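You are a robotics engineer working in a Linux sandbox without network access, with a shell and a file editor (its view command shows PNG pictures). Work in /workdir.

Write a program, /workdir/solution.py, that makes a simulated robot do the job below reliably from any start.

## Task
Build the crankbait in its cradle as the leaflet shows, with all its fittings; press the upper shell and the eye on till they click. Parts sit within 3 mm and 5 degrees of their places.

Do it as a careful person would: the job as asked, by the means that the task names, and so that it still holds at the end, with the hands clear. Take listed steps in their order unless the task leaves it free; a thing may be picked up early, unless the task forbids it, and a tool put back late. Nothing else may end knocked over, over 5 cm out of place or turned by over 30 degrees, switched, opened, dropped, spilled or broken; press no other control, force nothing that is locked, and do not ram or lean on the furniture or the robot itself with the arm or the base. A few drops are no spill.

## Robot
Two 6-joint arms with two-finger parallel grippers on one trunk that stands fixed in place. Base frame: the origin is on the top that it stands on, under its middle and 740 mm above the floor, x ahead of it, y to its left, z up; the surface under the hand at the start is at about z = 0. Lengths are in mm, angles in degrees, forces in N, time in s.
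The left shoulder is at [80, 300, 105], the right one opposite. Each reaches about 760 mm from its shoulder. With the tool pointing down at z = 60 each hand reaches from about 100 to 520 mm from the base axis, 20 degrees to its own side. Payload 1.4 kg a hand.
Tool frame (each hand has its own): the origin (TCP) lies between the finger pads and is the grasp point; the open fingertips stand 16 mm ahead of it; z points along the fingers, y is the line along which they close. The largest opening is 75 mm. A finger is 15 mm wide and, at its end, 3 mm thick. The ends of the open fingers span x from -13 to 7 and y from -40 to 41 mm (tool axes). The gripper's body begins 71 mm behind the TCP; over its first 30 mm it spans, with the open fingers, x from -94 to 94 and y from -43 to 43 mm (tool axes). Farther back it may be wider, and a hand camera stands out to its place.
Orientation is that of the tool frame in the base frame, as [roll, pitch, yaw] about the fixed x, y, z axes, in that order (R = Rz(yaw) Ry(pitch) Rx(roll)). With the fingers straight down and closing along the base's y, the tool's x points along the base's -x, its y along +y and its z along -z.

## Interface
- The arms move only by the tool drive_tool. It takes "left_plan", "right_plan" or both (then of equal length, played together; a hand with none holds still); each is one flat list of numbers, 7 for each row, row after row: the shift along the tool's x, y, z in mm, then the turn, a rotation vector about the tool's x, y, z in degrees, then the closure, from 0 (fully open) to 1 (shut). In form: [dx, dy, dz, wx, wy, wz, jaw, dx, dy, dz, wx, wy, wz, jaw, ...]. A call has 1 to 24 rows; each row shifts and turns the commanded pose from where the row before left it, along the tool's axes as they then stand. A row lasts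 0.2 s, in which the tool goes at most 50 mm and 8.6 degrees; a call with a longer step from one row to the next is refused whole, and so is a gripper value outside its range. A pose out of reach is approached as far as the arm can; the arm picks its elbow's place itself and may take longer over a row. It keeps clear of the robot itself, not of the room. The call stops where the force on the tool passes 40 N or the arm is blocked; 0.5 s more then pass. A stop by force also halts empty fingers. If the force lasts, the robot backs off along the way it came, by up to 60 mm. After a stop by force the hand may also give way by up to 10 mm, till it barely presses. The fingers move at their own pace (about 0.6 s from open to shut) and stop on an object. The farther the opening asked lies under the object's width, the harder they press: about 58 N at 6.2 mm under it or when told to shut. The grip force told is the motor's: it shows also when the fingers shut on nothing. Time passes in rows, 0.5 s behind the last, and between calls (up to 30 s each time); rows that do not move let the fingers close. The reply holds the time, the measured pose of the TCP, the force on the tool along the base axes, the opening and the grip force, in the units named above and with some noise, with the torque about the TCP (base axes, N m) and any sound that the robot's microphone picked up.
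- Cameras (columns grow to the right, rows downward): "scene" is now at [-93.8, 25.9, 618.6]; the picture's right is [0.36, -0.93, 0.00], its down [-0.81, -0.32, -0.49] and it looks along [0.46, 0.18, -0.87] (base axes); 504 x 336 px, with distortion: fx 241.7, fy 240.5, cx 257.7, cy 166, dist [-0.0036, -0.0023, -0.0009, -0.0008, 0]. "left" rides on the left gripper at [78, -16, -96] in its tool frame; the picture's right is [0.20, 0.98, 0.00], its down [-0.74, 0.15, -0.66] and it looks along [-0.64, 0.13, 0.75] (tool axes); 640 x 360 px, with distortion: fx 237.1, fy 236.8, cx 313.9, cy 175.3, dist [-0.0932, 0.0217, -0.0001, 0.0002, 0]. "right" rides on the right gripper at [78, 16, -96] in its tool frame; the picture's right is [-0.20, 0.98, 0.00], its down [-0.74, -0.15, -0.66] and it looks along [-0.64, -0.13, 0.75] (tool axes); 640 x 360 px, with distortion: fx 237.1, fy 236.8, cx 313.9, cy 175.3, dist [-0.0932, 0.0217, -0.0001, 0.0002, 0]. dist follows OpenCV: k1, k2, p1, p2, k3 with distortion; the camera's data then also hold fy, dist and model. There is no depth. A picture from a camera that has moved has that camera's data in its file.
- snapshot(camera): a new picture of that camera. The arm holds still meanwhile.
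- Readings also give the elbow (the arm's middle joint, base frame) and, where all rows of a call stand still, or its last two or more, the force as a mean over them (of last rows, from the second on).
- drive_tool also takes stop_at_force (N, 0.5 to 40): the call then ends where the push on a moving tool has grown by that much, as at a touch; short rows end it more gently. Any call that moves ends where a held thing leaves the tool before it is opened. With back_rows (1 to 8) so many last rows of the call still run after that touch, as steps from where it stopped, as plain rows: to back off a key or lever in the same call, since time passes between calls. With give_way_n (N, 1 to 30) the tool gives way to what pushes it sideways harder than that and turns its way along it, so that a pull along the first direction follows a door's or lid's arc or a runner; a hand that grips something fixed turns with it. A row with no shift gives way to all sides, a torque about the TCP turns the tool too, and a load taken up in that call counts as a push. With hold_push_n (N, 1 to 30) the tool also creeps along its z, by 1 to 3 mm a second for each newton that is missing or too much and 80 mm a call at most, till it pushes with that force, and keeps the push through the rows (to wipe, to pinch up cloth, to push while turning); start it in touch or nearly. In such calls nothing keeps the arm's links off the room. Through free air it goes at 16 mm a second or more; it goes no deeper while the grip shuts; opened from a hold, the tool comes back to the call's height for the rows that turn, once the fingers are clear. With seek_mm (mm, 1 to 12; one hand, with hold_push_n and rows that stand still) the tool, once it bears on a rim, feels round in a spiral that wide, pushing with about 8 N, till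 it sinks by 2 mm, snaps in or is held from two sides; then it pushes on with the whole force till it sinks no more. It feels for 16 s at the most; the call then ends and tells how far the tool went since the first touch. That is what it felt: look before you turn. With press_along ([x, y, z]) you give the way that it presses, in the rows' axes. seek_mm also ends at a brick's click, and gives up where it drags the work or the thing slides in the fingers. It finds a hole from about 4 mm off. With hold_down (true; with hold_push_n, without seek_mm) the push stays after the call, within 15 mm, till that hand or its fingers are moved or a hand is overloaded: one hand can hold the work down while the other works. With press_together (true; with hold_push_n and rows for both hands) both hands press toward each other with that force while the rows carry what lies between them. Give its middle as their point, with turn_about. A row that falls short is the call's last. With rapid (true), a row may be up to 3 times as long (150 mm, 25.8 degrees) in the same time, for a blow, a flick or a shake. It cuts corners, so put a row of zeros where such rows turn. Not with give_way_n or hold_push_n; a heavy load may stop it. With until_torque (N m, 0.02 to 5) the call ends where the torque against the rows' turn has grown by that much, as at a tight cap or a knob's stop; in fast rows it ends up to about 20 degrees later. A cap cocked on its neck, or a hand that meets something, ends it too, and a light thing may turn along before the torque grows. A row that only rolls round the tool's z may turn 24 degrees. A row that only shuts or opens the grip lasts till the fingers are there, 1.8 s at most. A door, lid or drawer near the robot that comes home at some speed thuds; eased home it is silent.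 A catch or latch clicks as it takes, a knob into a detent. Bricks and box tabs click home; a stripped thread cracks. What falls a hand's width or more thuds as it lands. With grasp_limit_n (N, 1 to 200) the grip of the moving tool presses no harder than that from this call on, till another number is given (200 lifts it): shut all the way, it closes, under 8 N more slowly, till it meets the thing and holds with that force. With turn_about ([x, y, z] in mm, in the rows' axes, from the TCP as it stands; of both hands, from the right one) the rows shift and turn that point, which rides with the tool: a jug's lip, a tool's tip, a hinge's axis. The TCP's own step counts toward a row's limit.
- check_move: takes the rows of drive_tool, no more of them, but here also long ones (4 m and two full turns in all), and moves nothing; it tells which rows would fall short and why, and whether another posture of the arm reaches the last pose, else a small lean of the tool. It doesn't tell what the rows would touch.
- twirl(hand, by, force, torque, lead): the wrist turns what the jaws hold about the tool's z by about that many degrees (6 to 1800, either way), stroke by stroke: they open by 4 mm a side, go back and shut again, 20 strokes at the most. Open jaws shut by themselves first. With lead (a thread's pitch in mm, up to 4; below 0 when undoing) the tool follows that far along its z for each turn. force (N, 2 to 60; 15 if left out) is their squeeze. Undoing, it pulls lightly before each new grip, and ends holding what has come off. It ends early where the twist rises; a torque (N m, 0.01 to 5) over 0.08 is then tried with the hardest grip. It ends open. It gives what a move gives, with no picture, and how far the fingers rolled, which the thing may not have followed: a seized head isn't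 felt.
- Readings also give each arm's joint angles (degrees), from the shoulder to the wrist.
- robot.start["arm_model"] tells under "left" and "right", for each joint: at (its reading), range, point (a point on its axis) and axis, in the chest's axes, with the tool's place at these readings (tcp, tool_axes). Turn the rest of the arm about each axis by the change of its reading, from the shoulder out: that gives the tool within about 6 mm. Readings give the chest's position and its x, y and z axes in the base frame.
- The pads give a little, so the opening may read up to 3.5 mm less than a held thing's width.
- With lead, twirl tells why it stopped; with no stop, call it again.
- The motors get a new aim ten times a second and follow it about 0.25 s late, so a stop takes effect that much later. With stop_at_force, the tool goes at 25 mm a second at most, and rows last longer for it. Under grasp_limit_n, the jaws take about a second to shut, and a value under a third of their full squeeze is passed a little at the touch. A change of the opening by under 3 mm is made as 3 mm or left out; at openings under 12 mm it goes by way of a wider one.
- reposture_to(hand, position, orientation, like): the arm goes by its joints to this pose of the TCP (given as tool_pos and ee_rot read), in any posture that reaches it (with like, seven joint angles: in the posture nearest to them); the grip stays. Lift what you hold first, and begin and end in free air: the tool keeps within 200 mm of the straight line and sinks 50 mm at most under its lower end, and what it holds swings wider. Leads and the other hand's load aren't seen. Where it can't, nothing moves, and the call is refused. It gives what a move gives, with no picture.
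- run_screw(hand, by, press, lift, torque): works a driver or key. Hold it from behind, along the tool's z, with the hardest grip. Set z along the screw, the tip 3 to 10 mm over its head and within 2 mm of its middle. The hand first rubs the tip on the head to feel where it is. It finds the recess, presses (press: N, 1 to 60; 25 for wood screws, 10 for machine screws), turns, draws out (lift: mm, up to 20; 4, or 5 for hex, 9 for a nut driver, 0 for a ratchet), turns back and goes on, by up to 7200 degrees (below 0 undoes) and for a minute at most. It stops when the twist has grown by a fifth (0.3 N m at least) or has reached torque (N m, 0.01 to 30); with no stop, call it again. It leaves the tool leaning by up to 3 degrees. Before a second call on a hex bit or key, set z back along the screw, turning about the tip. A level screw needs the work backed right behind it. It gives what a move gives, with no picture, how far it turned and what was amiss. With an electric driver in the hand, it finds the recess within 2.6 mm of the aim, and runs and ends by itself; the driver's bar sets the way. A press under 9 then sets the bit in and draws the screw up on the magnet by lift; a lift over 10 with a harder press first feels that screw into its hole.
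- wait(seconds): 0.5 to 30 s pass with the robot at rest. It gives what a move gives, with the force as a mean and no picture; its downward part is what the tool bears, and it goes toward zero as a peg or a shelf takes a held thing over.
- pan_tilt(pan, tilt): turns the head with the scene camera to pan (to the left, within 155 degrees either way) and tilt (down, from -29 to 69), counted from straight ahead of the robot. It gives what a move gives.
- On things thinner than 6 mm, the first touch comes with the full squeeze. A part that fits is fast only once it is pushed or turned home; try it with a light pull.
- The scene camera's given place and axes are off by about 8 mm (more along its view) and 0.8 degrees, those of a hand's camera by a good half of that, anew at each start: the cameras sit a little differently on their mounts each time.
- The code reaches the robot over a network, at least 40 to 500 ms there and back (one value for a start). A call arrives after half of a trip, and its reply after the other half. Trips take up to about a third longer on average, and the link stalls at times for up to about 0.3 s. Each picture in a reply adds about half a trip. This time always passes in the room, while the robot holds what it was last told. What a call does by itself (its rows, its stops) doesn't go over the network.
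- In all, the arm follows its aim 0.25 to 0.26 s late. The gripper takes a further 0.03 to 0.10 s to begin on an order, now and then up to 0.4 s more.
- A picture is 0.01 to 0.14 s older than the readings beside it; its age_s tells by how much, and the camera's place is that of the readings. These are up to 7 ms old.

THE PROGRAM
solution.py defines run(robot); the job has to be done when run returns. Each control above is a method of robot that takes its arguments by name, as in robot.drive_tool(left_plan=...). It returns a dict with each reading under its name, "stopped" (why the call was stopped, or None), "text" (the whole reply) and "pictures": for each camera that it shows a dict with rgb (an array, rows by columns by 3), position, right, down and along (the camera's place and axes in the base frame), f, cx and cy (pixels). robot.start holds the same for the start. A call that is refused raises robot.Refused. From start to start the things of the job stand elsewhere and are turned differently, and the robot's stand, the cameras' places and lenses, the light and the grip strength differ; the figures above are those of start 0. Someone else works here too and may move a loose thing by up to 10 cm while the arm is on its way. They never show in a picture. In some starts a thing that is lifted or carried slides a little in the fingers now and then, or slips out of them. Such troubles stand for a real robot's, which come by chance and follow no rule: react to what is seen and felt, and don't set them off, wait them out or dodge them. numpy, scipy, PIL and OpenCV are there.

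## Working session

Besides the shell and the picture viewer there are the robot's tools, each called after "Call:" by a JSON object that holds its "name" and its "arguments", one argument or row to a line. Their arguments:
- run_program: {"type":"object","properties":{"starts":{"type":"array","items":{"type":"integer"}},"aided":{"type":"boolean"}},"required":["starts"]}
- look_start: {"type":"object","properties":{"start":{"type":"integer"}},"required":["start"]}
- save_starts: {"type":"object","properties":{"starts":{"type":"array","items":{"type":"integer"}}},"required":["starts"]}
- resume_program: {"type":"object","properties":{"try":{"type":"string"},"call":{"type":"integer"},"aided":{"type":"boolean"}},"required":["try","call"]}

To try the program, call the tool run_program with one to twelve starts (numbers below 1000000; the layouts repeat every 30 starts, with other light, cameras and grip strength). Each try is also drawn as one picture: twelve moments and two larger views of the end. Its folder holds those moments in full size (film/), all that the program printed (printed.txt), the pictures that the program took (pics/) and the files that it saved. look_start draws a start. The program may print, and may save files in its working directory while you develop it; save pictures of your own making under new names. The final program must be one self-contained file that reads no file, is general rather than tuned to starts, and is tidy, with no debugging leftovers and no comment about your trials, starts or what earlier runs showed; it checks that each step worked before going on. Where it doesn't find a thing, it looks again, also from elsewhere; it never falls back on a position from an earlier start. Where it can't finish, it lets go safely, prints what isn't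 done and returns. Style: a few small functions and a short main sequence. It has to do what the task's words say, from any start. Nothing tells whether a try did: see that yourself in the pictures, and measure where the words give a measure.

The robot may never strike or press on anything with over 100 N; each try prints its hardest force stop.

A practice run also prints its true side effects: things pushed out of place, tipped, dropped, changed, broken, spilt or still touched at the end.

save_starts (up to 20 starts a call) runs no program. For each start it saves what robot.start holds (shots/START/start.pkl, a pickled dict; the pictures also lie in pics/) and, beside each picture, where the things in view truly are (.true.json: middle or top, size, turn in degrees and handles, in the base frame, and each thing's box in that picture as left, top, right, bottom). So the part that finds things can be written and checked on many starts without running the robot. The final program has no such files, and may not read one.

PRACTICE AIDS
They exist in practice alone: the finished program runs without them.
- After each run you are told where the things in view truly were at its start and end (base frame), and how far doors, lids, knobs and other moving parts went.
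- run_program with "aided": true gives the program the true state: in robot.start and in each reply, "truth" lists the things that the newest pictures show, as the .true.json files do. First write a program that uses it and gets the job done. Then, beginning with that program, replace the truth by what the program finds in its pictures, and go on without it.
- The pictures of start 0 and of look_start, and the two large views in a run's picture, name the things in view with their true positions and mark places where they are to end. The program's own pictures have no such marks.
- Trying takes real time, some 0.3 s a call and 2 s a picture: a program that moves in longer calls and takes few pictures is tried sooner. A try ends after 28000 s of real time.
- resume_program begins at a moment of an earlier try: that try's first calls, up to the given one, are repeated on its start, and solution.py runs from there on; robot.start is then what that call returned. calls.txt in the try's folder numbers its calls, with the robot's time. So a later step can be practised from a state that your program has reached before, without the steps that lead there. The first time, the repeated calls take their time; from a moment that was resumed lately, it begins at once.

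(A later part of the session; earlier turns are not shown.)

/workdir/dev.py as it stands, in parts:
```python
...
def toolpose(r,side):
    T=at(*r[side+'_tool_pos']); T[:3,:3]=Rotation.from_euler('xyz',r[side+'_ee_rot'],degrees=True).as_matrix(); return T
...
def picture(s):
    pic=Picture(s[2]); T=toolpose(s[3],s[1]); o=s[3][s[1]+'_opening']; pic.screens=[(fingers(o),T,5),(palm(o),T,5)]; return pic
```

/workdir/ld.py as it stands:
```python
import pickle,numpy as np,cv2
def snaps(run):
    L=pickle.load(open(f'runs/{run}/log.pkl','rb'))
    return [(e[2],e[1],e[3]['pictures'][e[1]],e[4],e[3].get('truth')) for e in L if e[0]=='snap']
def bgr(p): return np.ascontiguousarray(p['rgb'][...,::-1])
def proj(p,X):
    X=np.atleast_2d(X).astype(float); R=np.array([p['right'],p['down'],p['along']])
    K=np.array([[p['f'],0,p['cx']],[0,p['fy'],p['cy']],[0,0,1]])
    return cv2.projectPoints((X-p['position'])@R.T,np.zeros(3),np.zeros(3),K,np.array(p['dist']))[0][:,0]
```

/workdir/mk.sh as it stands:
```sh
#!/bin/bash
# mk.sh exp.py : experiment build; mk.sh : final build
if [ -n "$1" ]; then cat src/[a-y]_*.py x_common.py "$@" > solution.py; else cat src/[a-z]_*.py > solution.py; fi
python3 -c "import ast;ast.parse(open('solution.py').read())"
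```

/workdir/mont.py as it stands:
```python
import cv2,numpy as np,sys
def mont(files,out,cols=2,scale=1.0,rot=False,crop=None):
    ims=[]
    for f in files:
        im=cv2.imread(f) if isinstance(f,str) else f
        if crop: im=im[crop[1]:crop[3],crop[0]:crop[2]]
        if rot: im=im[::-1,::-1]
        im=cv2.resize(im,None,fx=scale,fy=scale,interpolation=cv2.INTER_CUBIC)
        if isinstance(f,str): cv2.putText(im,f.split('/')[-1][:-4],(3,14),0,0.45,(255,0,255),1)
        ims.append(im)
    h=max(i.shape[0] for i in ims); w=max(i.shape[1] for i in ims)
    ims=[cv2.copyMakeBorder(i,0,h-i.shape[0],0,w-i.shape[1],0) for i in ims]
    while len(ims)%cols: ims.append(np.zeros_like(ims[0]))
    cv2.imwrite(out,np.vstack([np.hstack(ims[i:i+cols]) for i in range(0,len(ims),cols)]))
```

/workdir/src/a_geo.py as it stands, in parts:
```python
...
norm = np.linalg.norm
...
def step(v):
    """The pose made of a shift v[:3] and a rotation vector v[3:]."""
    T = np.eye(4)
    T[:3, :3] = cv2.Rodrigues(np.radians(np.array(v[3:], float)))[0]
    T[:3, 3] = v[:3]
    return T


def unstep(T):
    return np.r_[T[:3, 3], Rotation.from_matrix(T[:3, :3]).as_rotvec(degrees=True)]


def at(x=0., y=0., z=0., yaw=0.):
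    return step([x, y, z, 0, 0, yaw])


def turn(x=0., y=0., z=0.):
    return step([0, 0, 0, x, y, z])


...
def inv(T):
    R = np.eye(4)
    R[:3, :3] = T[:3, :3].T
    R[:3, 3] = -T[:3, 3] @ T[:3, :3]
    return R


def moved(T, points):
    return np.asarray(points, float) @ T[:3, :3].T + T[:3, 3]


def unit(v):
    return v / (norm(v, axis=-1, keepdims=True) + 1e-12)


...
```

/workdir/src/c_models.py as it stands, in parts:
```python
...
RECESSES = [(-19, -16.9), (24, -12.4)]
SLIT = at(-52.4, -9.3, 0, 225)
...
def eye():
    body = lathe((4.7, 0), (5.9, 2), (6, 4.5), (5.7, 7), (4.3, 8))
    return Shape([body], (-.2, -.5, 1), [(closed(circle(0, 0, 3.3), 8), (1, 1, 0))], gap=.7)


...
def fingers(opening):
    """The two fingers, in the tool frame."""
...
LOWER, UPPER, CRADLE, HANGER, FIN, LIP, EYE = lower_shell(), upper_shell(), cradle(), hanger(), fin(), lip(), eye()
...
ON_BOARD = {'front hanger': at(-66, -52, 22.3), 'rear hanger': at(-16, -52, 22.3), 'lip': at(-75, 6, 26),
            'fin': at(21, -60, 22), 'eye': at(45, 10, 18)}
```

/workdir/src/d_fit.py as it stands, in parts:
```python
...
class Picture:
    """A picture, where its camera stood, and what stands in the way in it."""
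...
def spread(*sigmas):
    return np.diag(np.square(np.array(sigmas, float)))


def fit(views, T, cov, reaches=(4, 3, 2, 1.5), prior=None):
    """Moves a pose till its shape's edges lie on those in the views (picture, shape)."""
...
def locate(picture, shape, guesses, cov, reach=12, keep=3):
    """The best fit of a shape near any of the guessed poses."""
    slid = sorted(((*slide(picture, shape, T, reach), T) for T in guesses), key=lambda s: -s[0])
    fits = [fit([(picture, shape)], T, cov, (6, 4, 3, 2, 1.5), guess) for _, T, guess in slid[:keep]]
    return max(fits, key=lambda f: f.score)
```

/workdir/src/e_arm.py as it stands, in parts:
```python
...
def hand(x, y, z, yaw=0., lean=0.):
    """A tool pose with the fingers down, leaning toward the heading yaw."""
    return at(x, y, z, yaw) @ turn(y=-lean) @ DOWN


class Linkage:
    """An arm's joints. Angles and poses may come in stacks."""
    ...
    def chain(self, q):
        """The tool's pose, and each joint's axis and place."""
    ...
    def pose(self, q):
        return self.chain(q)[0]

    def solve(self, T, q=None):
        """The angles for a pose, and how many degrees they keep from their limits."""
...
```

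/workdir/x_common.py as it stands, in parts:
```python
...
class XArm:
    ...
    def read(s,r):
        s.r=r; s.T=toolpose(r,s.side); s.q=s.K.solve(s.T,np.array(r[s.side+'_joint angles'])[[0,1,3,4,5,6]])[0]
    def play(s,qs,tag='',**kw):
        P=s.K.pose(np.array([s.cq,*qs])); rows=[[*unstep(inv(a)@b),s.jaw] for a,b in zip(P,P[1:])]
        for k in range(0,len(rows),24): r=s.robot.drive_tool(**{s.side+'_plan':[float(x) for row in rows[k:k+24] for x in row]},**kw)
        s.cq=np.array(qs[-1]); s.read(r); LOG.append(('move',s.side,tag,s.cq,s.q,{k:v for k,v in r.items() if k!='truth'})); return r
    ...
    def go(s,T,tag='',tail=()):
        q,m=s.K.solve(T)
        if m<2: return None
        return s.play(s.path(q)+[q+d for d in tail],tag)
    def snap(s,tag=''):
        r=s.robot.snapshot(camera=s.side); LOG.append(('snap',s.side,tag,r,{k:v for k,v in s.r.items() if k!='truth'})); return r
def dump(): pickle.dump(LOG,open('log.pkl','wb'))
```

Call:
{"name": "run_program", "arguments": {
  "starts": [9],
  "aided": true
}}

```text
start 9: the program crashed; ended at 209 s after 89 calls; force stops 0; side effects: none; picture: runs/008_start9/film.png
truly, at the start (base frame, mm): lure cradle middle [290.0, 66.0, 11.0], turned -57.0 degrees; lower lure shell middle [236.0, 297.0, 10.0], turned 113.0 degrees; ballast weight middle [475.0, -212.0, 10.0], turned -122.0 degrees; rattle capsule middle [398.0, -287.0, 10.0], turned 119.0 degrees; hook hanger middle [228.0, -161.0, 23.0], turned -73.0 degrees; ballast weight middle [470.0, -274.0, 10.0], turned -154.0 degrees; rattle capsule middle [336.0, -194.0, 22.0], turned 28.0 degrees; hook hanger middle [243.0, -208.0, 23.0], turned -73.0 degrees; diving lip middle [298.0, -155.0, 26.0], turned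 -73.0 degrees; tail fin middle [264.0, -272.0, 23.0], turned -73.0 degrees; upper lure shell middle [427.0, 348.0, 25.0], turned -88.0 degrees; lure eye middle [330.0, -246.0, 22.0], turned -73.0 degrees; lure shell board middle [377.0, 345.0, 9.0], turned -87.0 degrees; lure fittings board middle [307.0, -206.0, 11.0], turned -73.0 degrees; blue t-shirt middle [354.0, 587.0, 30.0], its own corners (two of the hem, then the upper outer ends) [[388.0, 700.0, 3.0], [296.0, 592.0, 2.0], [311.0, 578.0, 14.0], [429.0, 626.0, 1.0]], the middle of its top edge [325.0, 524.0, 5.0], 19% lying open; leaflet middle [606.0, 44.0, 133.0], turned -90.0 degrees
truly, at the end (base frame, mm): lure cradle middle [290.0, 66.0, 11.0], turned -57.0 degrees; lower lure shell middle [236.0, 297.0, 10.0], turned 113.0 degrees; ballast weight middle [475.0, -212.0, 10.0], turned -122.0 degrees; rattle capsule middle [398.0, -287.0, 10.0], turned 119.0 degrees; hook hanger middle [228.0, -161.0, 23.0], turned -73.0 degrees; ballast weight middle [470.0, -274.0, 10.0], turned -154.0 degrees; rattle capsule middle [336.0, -194.0, 22.0], turned 28.0 degrees; hook hanger middle [243.0, -208.0, 23.0], turned -73.0 degrees; diving lip middle [298.0, -155.0, 26.0], turned -73.0 degrees; tail fin middle [264.0, -272.0, 23.0], turned -73.0 degrees; upper lure shell middle [427.0, 348.0, 25.0], turned -88.0 degrees; lure eye middle [330.0, -246.0, 22.0], turned -73.0 degrees; lure fittings board middle [307.0, -206.0, 11.0], turned -73.0 degrees; lure shell board middle [377.0, 345.0, 9.0], turned -87.0 degrees; leaflet middle [606.0, 44.0, 133.0], turned -90.0 degrees
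plain [-0.65  0.37  0.39  0.   -0.15  0.11  0.06 -0.05  0.02] [1.27 1.5  2.91 0.19 0.5  0.51 0.37 0.42 0.31]
d1 [-0.85  0.79 -1.75  0.02  0.15  0.21 -0.01  0.03  0.01] [0.52 0.68 1.19 0.1  0.17 0.12 0.08 0.07 0.08]
d2 [-0.9   0.01 -1.57  0.1   0.3  -0.04  0.14  0.02  0.06] [0.48 0.55 0.82 0.09 0.09 0.13 0.14 0.08 0.11]
d3 [-0.93 -0.33 -0.77  0.13  0.16 -0.04  0.12  0.    0.13] [0.42 0.43 0.34 0.07 0.06 0.07 0.15 0.08 0.13]
d4 [-0.42 -0.37 -0.35  0.07  0.22 -0.22  0.23 -0.03  0.04] [0.54 0.76 0.54 0.08 0.1  0.13 0.12 0.07 0.11]
d5 [-0.79  0.06 -0.23  0.08  0.1  -0.08  0.22  0.01  0.06] [0.58 0.51 0.61 0.09 0.11 0.13 0.11 0.09 0.09]
Traceback (most recent call last):
  File "solution.py", line 532, in run
    L.go(at(0,0,0)@T,'cal',modes['d3'] if n%2 else []); L.snap('cal'); n+=1
    ~~~~^^^^^^^^^^^^^^^^^^^^^^^^^^^^^^^^^^^^^^^^^^^^^^
  File "solution.py", line 508, in go
    return s.play(s.path(q)+[q+d for d in tail],tag)
           ~~~~~~^^^^^^^^^^^^^^^^^^^^^^^^^^^^^^^^^^^
  File "solution.py", line 497, in play
    for k in range(0,len(rows),24): r=s.robot.drive_tool(**{s.side+'_plan':[float(x) for row in rows[k:k+24] for x in row]},**kw)
                                      ~~~~~~~~~~~~~~~~~~^^^^^^^^^^^^^^^^^^^^^^^^^^^^^^^^^^^^^^^^^^^^^^^^^^^^^^^^^^^^^^^^^^^^^^^^^
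Refused: row 12 steps farther than a row can; nothing moved
```

```bash
cd /workdir; cat > x2.py <<'E'
def run(robot):
  try:
    L=XArm(robot,'left'); rng=np.random.default_rng(0)
    L.go(hand(330,250,140))
    B=np.array([.3,.7,.55,.5,.55,.5])
    def dith(hi,lo,n,hold,S=1): return [S*B*a*(-1)**k for k,a in enumerate(np.linspace(hi,lo,n)) for _ in range(hold)]+[0*B]
    T0=hand(310,56,60,-40,10); L.go(T0); d3=dith(2.2,.8,12,1)
    def test(name,Ts,tail):
        E=[]
        for T in Ts: L.go(T,name,tail); E.append(np.r_[L.T[:3,3]-T[:3,3],L.q-L.cq])
        E=np.array(E); print(name,'sd',E.std(0)); print('  x',E[:,0],'\n  y',E[:,1],'\n  z',E[:,2])
    test('still',[T0]*8,[])
    test('same',[T0]*8,d3)
    test('ramp',[at(.25*k)@T0 for k in range(16)],d3)
    test('plain ramp',[at(4+.3*k)@T0 for k in range(30)],[])
    test('alt',[at(*rng.normal(0,2,3))@T0 for k in range(10)],dith(2.2,.8,12,1,np.array([1,1,-1,1,1,1])))
    test('long',[at(*rng.normal(0,2,3))@T0 for k in range(10)],dith(2.2,.3,22,1))
  finally: dump()
E
./mk.sh x2.py
```

```text
(no output)
```

Call:
{"name": "run_program", "arguments": {
  "starts": [9]
}}

```text
start 9: the program ran to its end; ended at 219 s after 84 calls; force stops 0; side effects: none; picture: runs/009_start9/film.png
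truly, at the start (base frame, mm): lure cradle middle [290.0, 66.0, 11.0], turned -57.0 degrees; lower lure shell middle [236.0, 297.0, 10.0], turned 113.0 degrees; ballast weight middle [475.0, -212.0, 10.0], turned -122.0 degrees; rattle capsule middle [398.0, -287.0, 10.0], turned 119.0 degrees; hook hanger middle [228.0, -161.0, 23.0], turned -73.0 degrees; ballast weight middle [470.0, -274.0, 10.0], turned -154.0 degrees; rattle capsule middle [336.0, -194.0, 22.0], turned 28.0 degrees; hook hanger middle [243.0, -208.0, 23.0], turned -73.0 degrees; diving lip middle [298.0, -155.0, 26.0], turned -73.0 degrees; tail fin middle [264.0, -272.0, 23.0], turned -73.0 degrees; upper lure shell middle [427.0, 348.0, 25.0], turned -88.0 degrees; lure eye middle [330.0, -246.0, 22.0], turned -73.0 degrees; lure shell board middle [377.0, 345.0, 9.0], turned -87.0 degrees; lure fittings board middle [307.0, -206.0, 11.0], turned -73.0 degrees; blue t-shirt middle [354.0, 587.0, 30.0], its own corners (two of the hem, then the upper outer ends) [[388.0, 700.0, 3.0], [296.0, 592.0, 2.0], [311.0, 578.0, 14.0], [429.0, 626.0, 1.0]], the middle of its top edge [325.0, 524.0, 5.0], 19% lying open; leaflet middle [606.0, 44.0, 133.0], turned -90.0 degrees
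truly, at the end (base frame, mm): lure cradle middle [290.0, 66.0, 11.0], turned -57.0 degrees; lower lure shell middle [236.0, 297.0, 10.0], turned 113.0 degrees; ballast weight middle [475.0, -212.0, 10.0], turned -122.0 degrees; rattle capsule middle [398.0, -287.0, 10.0], turned 119.0 degrees; hook hanger middle [228.0, -161.0, 23.0], turned -73.0 degrees; ballast weight middle [470.0, -274.0, 10.0], turned -154.0 degrees; rattle capsule middle [336.0, -194.0, 22.0], turned 28.0 degrees; hook hanger middle [243.0, -208.0, 23.0], turned -73.0 degrees; diving lip middle [298.0, -155.0, 26.0], turned -73.0 degrees; tail fin middle [264.0, -272.0, 23.0], turned -73.0 degrees; upper lure shell middle [427.0, 348.0, 25.0], turned -88.0 degrees; lure eye middle [330.0, -246.0, 22.0], turned -73.0 degrees; lure fittings board middle [307.0, -206.0, 11.0], turned -73.0 degrees; leaflet middle [606.0, 44.0, 133.0], turned -90.0 degrees; lure shell board middle [377.0, 345.0, 9.0], turned -87.0 degrees
still sd [0.07 0.12 0.23 0.01 0.03 0.06 0.05 0.   0.01]
  x [-0.1 -0.1 -0.1 -0.2 -0.2 -0.2 -0.3 -0.2] 
  y [-1.7 -1.7 -1.6 -1.6 -1.5 -1.5 -1.5 -1.3] 
  z [5.8 5.7 5.6 5.5 5.5 5.4 5.3 5. ]
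same sd [0.61 0.47 0.35 0.07 0.09 0.13 0.13 0.09 0.08]
  x [-0.1  0.3  0.6 -0.5 -1.6  0.  -0.4 -0.3] 
  y [ 0.3 -0.9 -0.7  0.4  0.  -0.8 -0.5 -0.1] 
  z [-1.2 -1.5 -1.  -1.2 -1.3 -1.6 -1.9 -0.7]
ramp sd [0.58 0.43 0.46 0.07 0.09 0.16 0.14 0.07 0.1 ]
  x [-1.1  -0.55 -0.7   0.15 -1.   -0.15 -0.6  -0.25 -0.9  -1.25 -1.    0.05  0.1  -1.25  0.9  -0.65] 
  y [-0.6 -0.6 -0.7  0.   0.2 -0.1  0.2 -1.1 -0.7 -0.3  0.1 -0.8 -0.6 -0.4 -1.2 -0.9] 
  z [-0.3 -1.3 -0.3 -1.  -1.3 -1.5 -1.5 -0.8 -0.8 -0.5 -1.1 -0.9 -0.7 -1.8 -0.3 -0.5]
plain ramp sd [0.45 0.38 1.26 0.08 0.26 0.14 0.08 0.07 0.13]
  x [-0.7 -0.7 -1.  -1.1 -1.3 -1.3 -1.5 -1.8 -1.6 -1.8 -1.5 -1.7 -2.  -2.2 -2.4 -1.9 -2.1 -1.8 -2.  -2.2 -1.3 -1.5 -1.7 -1.9 -2.2 -2.4 -1.5 -1.8 -2.  -2.2] 
  y [-0.6 -0.4 -0.4 -0.6 -0.7 -0.4 -0.4 -0.4 -0.5 -0.5 -0.5 -0.6 -0.6 -0.6 -0.6 -0.4 -0.4 -1.  -1.  -1.  -1.5 -1.5 -1.5 -1.5 -1.3 -1.3 -0.6 -0.6 -0.6 -0.6] 
  z [-0.5 -0.5 -0.4 -0.4 -0.3 -0.2 -0.2 -0.2  0.   0.   0.5  0.5  0.6  0.6  0.7  0.8  0.8  1.6  1.7  1.7  2.9  3.   3.   3.   3.   3.   2.1  2.1  2.2  2.2]
alt sd [0.4  0.46 0.48 0.08 0.09 0.12 0.13 0.09 0.07]
  x [-0.45  0.59 -0.61 -0.47 -0.65 -0.24 -0.42 -1.03 -0.11 -0.36] 
  y [ 0.96  0.67  0.81  0.55  0.34  1.29 -0.19  0.53 -0.29  0.52] 
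  z [-0.48  0.18  0.51  0.02  0.99  0.13  0.06  1.   -0.31 -0.24]
long sd [0.47 0.46 0.39 0.08 0.09 0.08 0.05 0.05 0.07]
  x [-0.18 -0.68 -0.49 -0.59 -0.39 -1.27 -1.4   0.12 -1.12 -1.09] 
  y [ 0.12  0.97  0.86  0.42  0.24  1.18  1.07  0.71 -0.29  0.17] 
  z [ 0.12  0.39 -0.07  0.47  1.47  0.58  0.39  0.69  0.54  0.72]
```

```bash
cd /workdir; python3 - <<'E'
from dev import *
L=pickle.load(open('runs/009_start9/log.pkl','rb'))
for tag in('plain ramp','same'):
    M=[e for e in L if e[2]==tag]; q0=M[0][3]
    for e in M: print(e[3]-q0,e[4]-q0,np.array(e[5]['left_joint angles'])[[0,1,3,4,5,6]],e[5]['left_contact_force'])
print(M[0][5]['text'])
E
```

```text
[0. 0. 0. 0. 0. 0.] [ 0.19  0.1  -0.02  0.02  0.09 -0.01] [43.9 19.3 96.  54.8 90.8  3.7] [0.2, 0.5, 0.3]
[-0.03  0.05 -0.06  0.02 -0.01 -0.03] [ 0.14  0.12 -0.04  0.03  0.08 -0.06] [43.9 19.3 96.  54.8 90.8  3.7] [-0.4, 0.4, -0.4]
[-0.06  0.09 -0.13  0.03 -0.01 -0.06] [ 0.13  0.11 -0.06  0.05  0.1   0.04] [43.9 19.3 96.  54.8 90.8  3.7] [-0.8, 0.5, -0.2]
[-0.1   0.14 -0.19  0.05 -0.02 -0.1 ] [ 0.14  0.17 -0.14  0.07  0.1   0.04] [43.8 19.3 95.9 54.9 90.8  3.7] [-2.9, 1.3, -0.6]
[-0.13  0.19 -0.25  0.06 -0.02 -0.13] [ 0.14  0.2  -0.2   0.11  0.1   0.04] [43.8 19.3 95.9 54.9 90.8  3.7] [-1.2, 1.8, -0.4]
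[-0.16  0.23 -0.31  0.08 -0.03 -0.16] [ 0.07  0.2  -0.22  0.13  0.09 -0.03] [43.8 19.3 95.9 54.9 90.8  3.6] [-1.3, 0.3, -0.2]
[-0.19  0.28 -0.38  0.1  -0.03 -0.19] [ 0.06  0.21 -0.24  0.13  0.09 -0.04] [43.8 19.3 95.9 54.9 90.8  3.6] [-1.4, 0.9, -0.6]
[-0.23  0.32 -0.44  0.11 -0.04 -0.22] [ 0.06  0.21 -0.24  0.13  0.09 -0.04] [43.8 19.3 95.9 54.9 90.8  3.6] [-0.2, 0.8, 0.2]
[-0.26  0.37 -0.5   0.13 -0.04 -0.25] [ 0.02  0.2  -0.28  0.08  0.09 -0.08] [43.8 19.3 95.8 54.9 90.8  3.6] [-0.6, 1.9, -0.9]
[-0.29  0.42 -0.56  0.14 -0.05 -0.29] [ 0.    0.22 -0.3   0.08  0.1   0.  ] [43.7 19.3 95.8 54.9 90.8  3.6] [-1.5, 1.1, -1.2]
[-0.32  0.46 -0.63  0.16 -0.06 -0.32] [-0.06  0.2  -0.39  0.09  0.1  -0.06] [43.7 19.4 95.7 54.9 90.8  3.6] [-1.3, 1.5, -0.2]
[-0.35  0.51 -0.69  0.18 -0.06 -0.35] [-0.06  0.23 -0.43  0.1   0.1  -0.06] [43.7 19.4 95.7 54.9 90.8  3.6] [-1.8, 1.1, -1.0]
[-0.39  0.56 -0.76  0.19 -0.07 -0.38] [-0.06  0.23 -0.44  0.13  0.1  -0.06] [43.6 19.4 95.7 54.9 90.8  3.6] [-0.8, 0.6, -0.6]
[-0.42  0.61 -0.82  0.21 -0.07 -0.41] [-0.07  0.24 -0.47  0.13  0.09 -0.07] [43.6 19.4 95.7 54.9 90.8  3.6] [-0.8, 1.6, -0.3]
[-0.45  0.65 -0.88  0.23 -0.08 -0.44] [-0.08  0.25 -0.5   0.16  0.09 -0.08] [43.6 19.4 95.6 54.9 90.8  3.6] [-2.2, 1.3, -0.6]
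[-0.48  0.7  -0.95  0.24 -0.08 -0.47] [-0.18  0.25 -0.53  0.08  0.08 -0.18] [43.6 19.4 95.5 54.9 90.8  3.5] [-1.8, 1.1, -1.1]
[-0.51  0.75 -1.01  0.26 -0.09 -0.51] [-0.19  0.27 -0.55  0.08  0.08 -0.19] [43.6 19.4 95.5 54.9 90.8  3.5] [-2.1, 1.4, -1.2]
[-0.55  0.79 -1.08  0.28 -0.09 -0.54] [-0.19  0.23 -0.69  0.06  0.09 -0.19] [43.5 19.4 95.3 54.9 90.8  3.4] [-1.9, 1.2, -1.5]
[-0.58  0.84 -1.14  0.29 -0.1  -0.57] [-0.2   0.24 -0.72  0.09  0.09 -0.2 ] [43.5 19.4 95.3 54.9 90.8  3.4] [-2.5, 1.5, -0.5]
[-0.61  0.89 -1.2   0.31 -0.11 -0.6 ] [-0.21  0.26 -0.75  0.09  0.09 -0.21] [43.5 19.4 95.3 54.9 90.8  3.4] [-0.8, 1.4, -1.1]
[-0.64  0.93 -1.27  0.33 -0.11 -0.63] [-0.28  0.38 -1.19  0.31  0.08 -0.28] [43.4 19.6 94.8 55.1 90.8  3.4] [-1.7, 1.5, 0.3]
[-0.67  0.98 -1.33  0.34 -0.12 -0.66] [-0.24  0.4  -1.23  0.35  0.19 -0.24] [43.4 19.6 94.8 55.1 90.8  3.4] [-2.2, 0.3, -0.3]
[-0.7   1.03 -1.4   0.36 -0.12 -0.69] [-0.25  0.41 -1.25  0.35  0.19 -0.25] [43.4 19.6 94.8 55.1 90.8  3.4] [-1.8, 1.0, -0.8]
[-0.73  1.08 -1.46  0.38 -0.13 -0.72] [-0.31  0.42 -1.27  0.35  0.08 -0.31] [43.4 19.6 94.8 55.1 90.8  3.4] [-1.1, 0.7, -1.0]
[-0.77  1.12 -1.53  0.4  -0.13 -0.75] [-0.29  0.49 -1.36  0.48  0.17 -0.29] [43.4 19.6 94.8 55.2 90.8  3.3] [-1.6, 1.9, -0.7]
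[-0.8   1.17 -1.59  0.41 -0.14 -0.79] [-0.3   0.41 -1.26  0.35  0.18 -0.3 ] [43.4 19.6 94.7 55.2 90.8  3.3] [-1.2, 1.5, -0.7]
[-0.83  1.22 -1.66  0.43 -0.14 -0.82] [-0.51  0.72 -1.46  0.45  0.13 -0.5 ] [43.2 19.8 94.7 55.2 90.8  3.2] [-1.1, 1.8, -0.5]
[-0.86  1.27 -1.72  0.45 -0.15 -0.85] [-0.51  0.72 -1.46  0.45  0.13 -0.5 ] [43.2 19.8 94.7 55.2 90.8  3.2] [-2.5, 0.6, -0.5]
[-0.89  1.31 -1.79  0.46 -0.15 -0.88] [-0.52  0.73 -1.5   0.48  0.13 -0.51] [43.2 19.8 94.7 55.2 90.8  3.2] [-2.1, 2.0, -0.9]
[-0.92  1.36 -1.85  0.48 -0.16 -0.91] [-0.53  0.75 -1.52  0.48  0.12 -0.52] [43.2 19.8 94.7 55.2 90.8  3.2] [-2.4, 1.2, -0.8]
[0. 0. 0. 0. 0. 0.] [ 0.07  0.1   0.15 -0.13  0.19 -0.03] [44.2 18.6 97.1 54.5 90.9  4. ] [0.6, -0.3, -0.1]
[0. 0. 0. 0. 0. 0.] [ 0.07  0.25  0.02 -0.26 -0.   -0.03] [44.2 18.8 96.9 54.4 90.7  4.1] [0.6, 0.3, 0.4]
[0. 0. 0. 0. 0. 0.] [ 0.01  0.24 -0.09 -0.15  0.02  0.11] [44.1 18.8 96.8 54.5 90.7  4.2] [1.4, -1.2, 0.3]
[0. 0. 0. 0. 0. 0.] [ 0.    0.1   0.15 -0.05 -0.01  0.01] [44.1 18.6 97.1 54.5 90.7  4.1] [-0.7, 0.3, 0.4]
[0. 0. 0. 0. 0. 0.] [0.22 0.09 0.18 0.04 0.1  0.12] [44.4 18.7 97.  54.6 90.9  4.3] [-0.7, 1.8, -0.9]
[0. 0. 0. 0. 0. 0.] [ 0.17  0.39 -0.15 -0.02  0.21  0.17] [44.3 18.9 96.8 54.5 90.9  4.2] [-1.1, 1.4, -0.6]
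[0. 0. 0. 0. 0. 0.] [ 0.1   0.19  0.19 -0.28 -0.01  0.  ] [44.2 18.7 97.1 54.4 90.7  4. ] [-0.4, 0.6, 0.3]
[0. 0. 0. 0. 0. 0.] [ 0.03  0.18 -0.08  0.1   0.01  0.13] [44.2 18.7 96.9 54.6 90.7  4.2] [1.1, -0.5, -0.7]
clock: 14.7
left_tool_pos: [309.9, 56.3, 58.8]
left_ee_rot: [179.8, 9.9, 139.9]
left_contact_force: [0.6, -0.3, -0.1]
left_moment: [0.02, -0.04, 0.03]
left_opening: 74.9
left_grasp_force: 0.0
left_joint angles: [44.2, 18.6, 0.0, 97.1, 54.5, 90.9, 4.0]
left_elbow: [134.9, 227.1, 355.2]
right_tool_pos: [395.9, -294.1, 124.1]
right_ee_rot: [179.3, -1.7, 179.8]
right_contact_force: [-0.7, 0.7, 0.0]
right_moment: [0.02, -0.01, -0.02]
right_opening: 74.9
right_grasp_force: 0.1
right_joint angles: [0.5, 25.9, 0.0, 73.2, 82.6, 89.2, 0.7]
right_elbow: [195.1, -299.0, 342.1]
left joints allow a turn about the tool's z of: [120.0, -120.0]
chest position: [0.0, 0.0, 105.0]
chest axes: [[1.0, 0.0, 0.0], [0.0, 1.0, 0.0], [0.0, 0.0, 1.0]]
head pan, tilt: [7.7, 50.4]
```

```bash
cd /workdir
cat > x1.py <<'E'
def run(robot):
  try:
    L=XArm(robot,'left'); rng=np.random.default_rng(0)
    t={t['name']:t for t in robot.start['truth']}['lure cradle']; c=np.array([*t['centre'][:2],10.])
    M=inv(L.T)@Picture(robot.start['pictures']['left']).camera
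    L.go(hand(330,250,140))
    B=np.array([.3,.7,.55,.5,.55,.5])*[1,1,-1,1,1,1]
    def dith(hi,lo,n,hold=1): return [B*a*(-1)**k for k,a in enumerate(np.linspace(hi,lo,n)) for _ in range(hold)]+[0*B]
    T0=hand(c[0]+20,c[1]-10,60,-40,10); L.go(T0)
    modes={'plain':[],'d3':dith(2.2,.8,12)}
    for name,tail in modes.items():
        for k in range(10):
            T=at(*rng.normal(0,3,3))@T0@turn(*rng.normal(0,.7,3)); L.go(T,name,tail); L.snap(name)
    L.go(T0,'w',modes['d3']); p=L.T[:3,3]; L.go(at(1.5,0,0)@T0); print(L.T[:3,3]-p)
    for k in range(4): L.read(robot.wait(seconds=10)); print(L.T[:3,3]-p)
    n=0
    while n<26:
        R=hand(0,0,0,rng.uniform(-150,70),rng.uniform(-30,25))@turn(x=rng.uniform(-15,15))
        cam=R@M; d=unit(cam[:3,2]-.3*cam[:3,1]); T=at(*(c+[*rng.normal(0,20,2),0]-rng.uniform(170,260)*d-cam[:3,3]))@R
        if T[2,3]<70 or T[0,3]>440 or L.K.solve(T)[1]<4: continue
        L.go(at(0,0,0)@T,'cal',modes['d3'] if n%2 else []); L.snap('cal'); n+=1
    L.go(hand(200,-10,100,-50))
    for j in(.2,.5,.75):
        L.jaw=j; L.play([L.cq]*3); L.snap('jaw')
  finally: dump()
E
./mk.sh x1.py
```

```text
(no output)
```

Call:
{"name": "run_program", "arguments": {
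  "starts": [9],
  "aided": true
}}

```text
start 9: the program ran to its end; ended at 223 s after 111 calls; force stops 0; side effects: none; picture: runs/010_start9/film.png
truly, at the start (base frame, mm): lure cradle middle [290.0, 66.0, 11.0], turned -57.0 degrees; lower lure shell middle [236.0, 297.0, 10.0], turned 113.0 degrees; ballast weight middle [475.0, -212.0, 10.0], turned -122.0 degrees; rattle capsule middle [398.0, -287.0, 10.0], turned 119.0 degrees; hook hanger middle [228.0, -161.0, 23.0], turned -73.0 degrees; ballast weight middle [470.0, -274.0, 10.0], turned -154.0 degrees; rattle capsule middle [336.0, -194.0, 22.0], turned 28.0 degrees; hook hanger middle [243.0, -208.0, 23.0], turned -73.0 degrees; diving lip middle [298.0, -155.0, 26.0], turned -73.0 degrees; tail fin middle [264.0, -272.0, 23.0], turned -73.0 degrees; upper lure shell middle [427.0, 348.0, 25.0], turned -88.0 degrees; lure eye middle [330.0, -246.0, 22.0], turned -73.0 degrees; lure shell board middle [377.0, 345.0, 9.0], turned -87.0 degrees; lure fittings board middle [307.0, -206.0, 11.0], turned -73.0 degrees; blue t-shirt middle [354.0, 587.0, 30.0], its own corners (two of the hem, then the upper outer ends) [[388.0, 700.0, 3.0], [296.0, 592.0, 2.0], [311.0, 578.0, 14.0], [429.0, 626.0, 1.0]], the middle of its top edge [325.0, 524.0, 5.0], 19% lying open; leaflet middle [606.0, 44.0, 133.0], turned -90.0 degrees
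truly, at the end (base frame, mm): lure cradle middle [290.0, 66.0, 11.0], turned -57.0 degrees; lower lure shell middle [236.0, 297.0, 10.0], turned 113.0 degrees; ballast weight middle [475.0, -212.0, 10.0], turned -122.0 degrees; rattle capsule middle [398.0, -287.0, 10.0], turned 119.0 degrees; hook hanger middle [228.0, -161.0, 23.0], turned -73.0 degrees; ballast weight middle [470.0, -274.0, 10.0], turned -154.0 degrees; rattle capsule middle [336.0, -194.0, 22.0], turned 28.0 degrees; hook hanger middle [243.0, -208.0, 23.0], turned -73.0 degrees; diving lip middle [298.0, -155.0, 26.0], turned -73.0 degrees; tail fin middle [264.0, -272.0, 23.0], turned -73.0 degrees; lure eye middle [330.0, -246.0, 22.0], turned -73.0 degrees; lure fittings board middle [307.0, -206.0, 11.0], turned -73.0 degrees; leaflet middle [606.0, 44.0, 133.0], turned -90.0 degrees; lure shell board middle [377.0, 345.0, 9.0], turned -87.0 degrees
[0.4 0.2 0.1]
[0.8 0.  0.2]
[ 1.  -0.2  0.4]
[ 1.1 -0.3  0.5]
[ 1.3 -0.4  0.6]
```

```bash
cd /workdir; cat > k5.py <<'E'
from dev import *
L=pickle.load(open('runs/010_start9/log.pkl','rb')); d=pickle.load(open('shots/9/start.pkl','rb'))
O=[]; B=at(290,66,0,-57)@at(-12); prev=None;last=None
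for e in L:
    if e[0]=='move': prev,last=last,e; continue
    s=(e[2],e[1],e[3]['pictures'][e[1]],e[4]); pic=picture(s)
    if e[2]=='jaw': continue
    f=locate(pic,CRADLE,[B@turn(z=a) for a in(-2,2)],spread(15,15,10,4,4,4),reach=24,keep=2)
    if f.score>.8: O.append((e[2],f.T,f.cov,pic.camera,last[4],prev[4],last[3]))
    else: print('bad',f.score)
M=inv(toolpose(d,'left'))@Picture(d['pictures']['left']).camera
V=[(Picture(s[2],M),fingers(s[3]['left_opening'])) for s in snaps('010_start9')[-3:]]
cov=spread(4,4,4,.4,.4,.4); f=locate(*V[0],[np.eye(4)],cov,reach=14); f=fit(V,f.T,cov,(5,4,3,2,1.5),np.eye(4)); print('fingers',f.score,unstep(inv(M)@inv(f.T)@M),unstep(inv(f.T)))
pickle.dump(O,open('obs2.pkl','wb'))
E
python3 k5.py; cat > k6.py <<'E'
from dev import *
O=pickle.load(open('obs2.pkl','rb')); d=pickle.load(open('shots/9/start.pkl','rb')); K=Linkage(d['arm_model']['left'],d['chest position'])
B=at(290,66,0,-57)@at(-12)
M=inv(toolpose(d,'left'))@Picture(d['pictures']['left']).camera
for mode in('offset','offset base','sag','sag base','sag base play','sag base gplay'):
    def res(x,show=False):
        out=[];E=[]
        for tag,T,cov,cam,q,qp,cq in O:
            F,A,P=K.chain(q); com=moved(F,(-30,0,-110)); tq=np.cross(A,com-P)[:,2]/300
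            dq=x[6:12].copy()
            if 'sag' in mode: dq=dq+x[12:18]*tq
            if ' play' in mode: dq=dq+x[18:24]*np.tanh((cq-q)*5)
            if 'gplay' in mode: dq=dq+x[18:24]*np.tanh(tq*30)
            C=(step(x[24:30]) if 'base' in mode else np.eye(4))@K.pose(q+dq)@inv(F)@cam@step(x[:6])
            e=unstep(inv(B@at(x[30],x[31],0,x[32]))@C@inv(cam)@T); E.append(e)
            out.append(np.linalg.solve(np.linalg.cholesky(cov+spread(.3,.3,.3,.1,.1,.1)),e))
        if show: return np.array(E)
        return np.r_[np.concatenate(out),x/sig]
    sig=np.r_[2.3,2.6,5.2,.4,.4,.4,[2]*6,[3]*6,[1]*6,3,3,5,.3,.3,.01,.5,.5,.4]
    r=least_squares(res,0*sig); x=r.x; E=res(x,True); print(mode,'cost %.0f'%r.cost,'rms',np.sqrt(np.mean(E[20:]**2,0))); print('   ',x[:6],x[6:12],x[12:18],x[18:24],x[24:30],x[30:])
    if mode=='sag base': print('plain',E[:10].std(0),'dither',E[10:20].std(0)); print(E[:20])
E
python3 k6.py
```

```text
fingers 0.6161422638332591 [ -3.28  -1.7  -10.28  -0.9    0.15  -0.14] [ 5.83 -4.22 -7.89 -0.21 -0.87 -0.21]
offset cost 389 rms [0.56 0.65 0.73 0.27 0.13 0.16]
    [-3.33  1.41 -9.9  -0.14 -0.13  0.1 ] [-0.11 -0.31  0.77 -2.02 -1.71 -0.16] [-0. -0. -0. -0.  0. -0.] [-0. -0. -0. -0.  0.  0.] [ 0.  0.  0. -0. -0. -0.] [ 5.11  1.37 -1.01]
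offset base cost 271 rms [0.56 0.67 0.41 0.21 0.13 0.17]
    [-3.1   1.5  -9.3  -0.07 -0.14  0.14] [-0.66  0.01  0.97 -2.49 -2.03  0.15] [ 0.  0.  0. -0.  0.  0.] [ 0.  0.  0. -0.  0.  0.] [-5.78  2.91  0.58  0.26 -0.4   0.  ] [ 0.16  0.09 -0.23]
sag cost 266 rms [0.4  0.63 0.54 0.22 0.16 0.15]
    [-3.41 -0.23 -8.38 -0.15 -0.05  0.22] [-0.19 -2.41  2.47 -1.79 -1.85 -0.07] [-0.   -1.25  1.51 -3.64 -3.52 -2.34] [-0. -0.  0.  0.  0. -0.] [-0. -0.  0.  0. -0. -0.] [ 2.46  0.77 -0.88]
sag base cost 198 rms [0.37 0.61 0.29 0.15 0.12 0.15]
    [-3.09 -0.54 -7.63 -0.08 -0.06  0.23] [-0.69 -1.24  2.17 -1.98 -2.18  0.19] [ 0.   -0.96  1.3  -3.51 -5.17 -0.45] [ 0. -0.  0.  0.  0.  0.] [-3.12  0.86  0.99 -0.07 -0.77  0.  ] [ 0.07  0.06 -0.18]
plain [0.23 0.78 0.11 0.05 0.05 0.1 ] dither [0.11 0.19 0.09 0.06 0.03 0.05]
[[ 0.11  0.02 -0.14  0.1   0.02 -0.08]
 [-0.3   0.82 -0.22  0.18  0.05  0.02]
 [ 0.23 -0.6  -0.11  0.07  0.03 -0.12]
 [-0.    0.57  0.06  0.05 -0.01  0.11]
 [ 0.06 -0.71 -0.05  0.09  0.03 -0.17]
 [ 0.13 -1.02 -0.2   0.09  0.01 -0.15]
 [ 0.22 -0.61 -0.03  0.01 -0.06 -0.11]
 [-0.18  0.87  0.08  0.14  0.03  0.01]
 [-0.13  0.98 -0.28  0.12 -0.06  0.13]
 [ 0.54 -1.06  0.01 -0.02 -0.11 -0.13]
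 [-0.22  0.38  0.04  0.05  0.02  0.1 ]
 [-0.2   0.65 -0.2   0.06 -0.01  0.06]
 [ 0.08  0.02 -0.   -0.07 -0.04 -0.08]
 [-0.17  0.35  0.02  0.04  0.01  0.06]
 [-0.06  0.32 -0.1   0.05 -0.02  0.06]
 [-0.06  0.17 -0.09  0.01 -0.04  0.04]
 [ 0.02  0.16  0.07  0.12 -0.01 -0.01]
 [ 0.02 -0.04 -0.12 -0.01 -0.02 -0.02]
 [ 0.05  0.14 -0.21 -0.04  0.04  0.03]
 [ 0.08  0.23 -0.02  0.12  0.02  0.05]]
sag base play cost 132 rms [0.35 0.6  0.31 0.14 0.11 0.09]
    [-3.06  0.09 -8.12 -0.07 -0.08  0.21] [-0.73 -1.05  1.79 -2.02 -2.23  0.17] [ 0.   -0.86  0.95 -2.76 -4.58 -0.02] [-0.15 -0.01 -0.03 -0.05 -0.07 -0.03] [-3.57  1.34  0.19  0.02 -0.77  0.  ] [ 0.09  0.06 -0.18]
sag base gplay cost 194 rms [0.37 0.61 0.31 0.15 0.12 0.15]
    [-3.1  -0.6  -7.56 -0.09 -0.07  0.22] [-0.7  -0.92  1.56 -1.88 -2.15  0.14] [-0.   -0.88  1.21 -2.79 -3.34  0.02] [-0.    0.23 -0.39 -0.05 -0.12 -0.03] [-3.57  0.97  0.76 -0.05 -0.7   0.  ] [ 0.08  0.07 -0.21]
```

```bash
cd /workdir
cat >> dev.py <<'E'
import json
def layout(s):
    T={}
    for cam in('scene','left','right'):
        got={}
        for t in json.load(open(f'/workdir/shots/{s}/pics/000_{cam}.true.json'))['things']: got.setdefault(t['name'],[]).append(t)
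        for k,v in got.items():
            for t in v:
                if not any(norm(np.subtract(t['centre'],u['centre']))<3 for u in T.get(k,[])): T.setdefault(k,[]).append(t)
    return T
def flatpose(t,z=0): return at(*t['centre'][:2],z,t['yaw'])
STARTS=[s for s in range(30) if s!=20]
E
cat > p1.py <<'E'
from dev import *
d=pickle.load(open('shots/9/start.pkl','rb')); K={s:Linkage(d['arm_model'][s],d['chest position']) for s in('left','right')}
leans=np.arange(-35,41,5)
def ok(side,Ts):
    Ts=np.array(Ts); up=Ts.copy(); up[:,2,3]+=35
    return (K[side].solve(Ts)[1]>4)&(K[side].solve(up)[1]>2)
def rng(m): return '%3d..%-3d'%(leans[m].min(),leans[m].max()) if m.any() else '   --   '
for s in STARTS:
    T=layout(s); c=T['lure cradle'][0]; b=T['lure fittings board'][0]; C=flatpose(c,24)@at(-12); B=flatpose(b)
    line='%2d C%4d%5d%5d B%4d%5d%5d'%(s,*c['centre'][:2],c['yaw'],*b['centre'][:2],b['yaw'])
    for name,P,S,g,yaw in [('h1',ON_BOARD['front hanger'],at(*RECESSES[0],-3),(0,-17.5,14),90),('h2',ON_BOARD['rear hanger'],at(*RECESSES[1],-3),(0,-17.5,14),90),('lip',ON_BOARD['lip'],SLIT,(28,0,18),0),('fin',ON_BOARD['fin'],at(65,0,-3),(52,0,14),0)]:
        line+=' |'+name
        for side in K:
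            for flip in(0,180):
                G=[hand(*g,yaw+flip,l) for l in leans]; m=ok(side,[B@P@x for x in G])&ok(side,[C@S@x for x in G])
                if m.any(): line+=' %s%s%d..%d'%(side[0].upper(),'+-'[flip>0],leans[m].min(),leans[m].max())
    print(line)
E
python3 p1.py
```

```text
 0 C 301  139  -46 B 364  -99  -91 |h1 L+-5..40 R+10..40 |h2 L+0..40 R+10..40 |lip R-30..40 |fin R+-35..-5
 1 C 360  -94  -21 B 356 -290  -90 |h1 R+-15..40 |h2 R+-15..40 |lip R--15..40 |fin R+0..40
 2 C 316  188 -117 B 323 -130  -89 |h1 L+-10..40 |h2 L+5..40 |lip |fin R-5..40
 3 C 354  -40   -4 B 374 -250  -96 |h1 R+-15..40 |h2 R+-10..40 |lip R--15..40 |fin R+10..40
 4 C 291  218    8 B 373 -111  -83 |h1 R+20..40 |h2 R+30..40 |lip R-15..40 |fin L+30..40
 5 C 313  184   87 B 372 -114  -93 |h1 R+-15..-15 |h2 |lip R-20..40 |fin
 6 C 317 -150   40 B 372 -401  -88 |h1 R+-25..20 |h2 R+-25..25 |lip R+-35..10 R--35..30 |fin R+0..40
 7 C 277  186    0 B 319 -155 -122 |h1 R+15..40 |h2 R+20..40 |lip L--35..-10 R-10..40 |fin
 8 C 325  256 -179 B 346  -83  -92 |h1 L+-10..40 |h2 L+-5..40 |lip |fin
 9 C 290   66  -57 B 307 -206  -73 |h1 R+0..40 |h2 R+-5..40 |lip R+-35..15 R--5..40 |fin R+-35..30 R--30..20
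10 C 329  202 -169 B 306  -40  -90 |h1 L+-25..40 |h2 L+-20..40 |lip L+0..40 |fin R+-35..-30 R-20..40
11 C 336  149    0 B 339 -112  -99 |h1 R+10..40 |h2 R+20..40 |lip R-10..40 |fin
12 C 287  136    3 B 383  -53  -82 |h1 R+5..40 |h2 R+10..40 |lip R-0..40 |fin L+20..40
13 C 292  168  -52 B 321  -89 -103 |h1 L+-10..40 R+15..40 |h2 L+-5..40 R+15..40 |lip |fin R-15..40
14 C 310  149  -23 B 301  -88  -95 |h1 L+-15..20 R+10..40 |h2 L+-10..25 R+10..40 |lip R-15..40 |fin R--35..-35
15 C 382  142  131 B 313 -129 -107 |h1 |h2 |lip |fin
16 C 322  125  -83 B 356 -140  -90 |h1 L+0..40 R+20..40 |h2 L+10..40 R+10..40 |lip |fin R--5..40
17 C 359 -131    6 B 380 -441  -92 |h1 R+-20..40 |h2 R+-20..40 |lip R--20..25 |fin R+5..40
18 C 322  169  107 B 323  -80  -89 |h1 |h2 |lip L+0..40 |fin
19 C 401  131   59 B 363 -136  -91 |h1 |h2 |lip R+-35..-15 R-10..40 |fin
21 C 315  169   -1 B 280  -76 -112 |h1 L+-15..-10 R+15..40 |h2 L+-10..0 R+20..40 |lip L--35..-10 R-10..40 |fin
22 C 334  160    9 B 291  -53  -86 |h1 R+15..40 |h2 R+25..40 |lip R-10..40 |fin L+10..40
23 C 332   78    1 B 330 -102  -95 |h1 R+0..40 |h2 R+5..40 |lip R--5..40 |fin
24 C 322  142   95 B 256  -90  -90 |h1 |h2 |lip L+0..40 R-0..5 |fin
25 C 353  109 -178 B 356  -90  -90 |h1 L+-10..40 |h2 L+0..40 |lip L+5..40 |fin R+-35..0 R-0..40
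26 C 276  199  -13 B 288  -84  -99 |h1 L+-20..15 R+15..40 |h2 L+-10..20 R+20..40 |lip R-20..40 |fin
27 C 307  112  -22 B 337  -89  -90 |h1 L+-15..10 R+5..40 |h2 L+-5..20 R+5..40 |lip R-5..40 |fin L+20..40 R--35..-10
28 C 303  110  155 B 297 -134  -74 |h1 |h2 |lip L+5..40 |fin R+15..30 R--35..0
29 C 317  188  123 B 357  -98  -91 |h1 |h2 |lip |fin
```

```bash
cd /workdir
rm -f v/a.png; python3 -c "
from mont import mont
mont([f'shots/{s}/pics/000_scene.png' for s in (1,2,5,6,8,13,15,17,19,22,25,29)],'v/a.png',3,1)"
```

```text
(no output)
```

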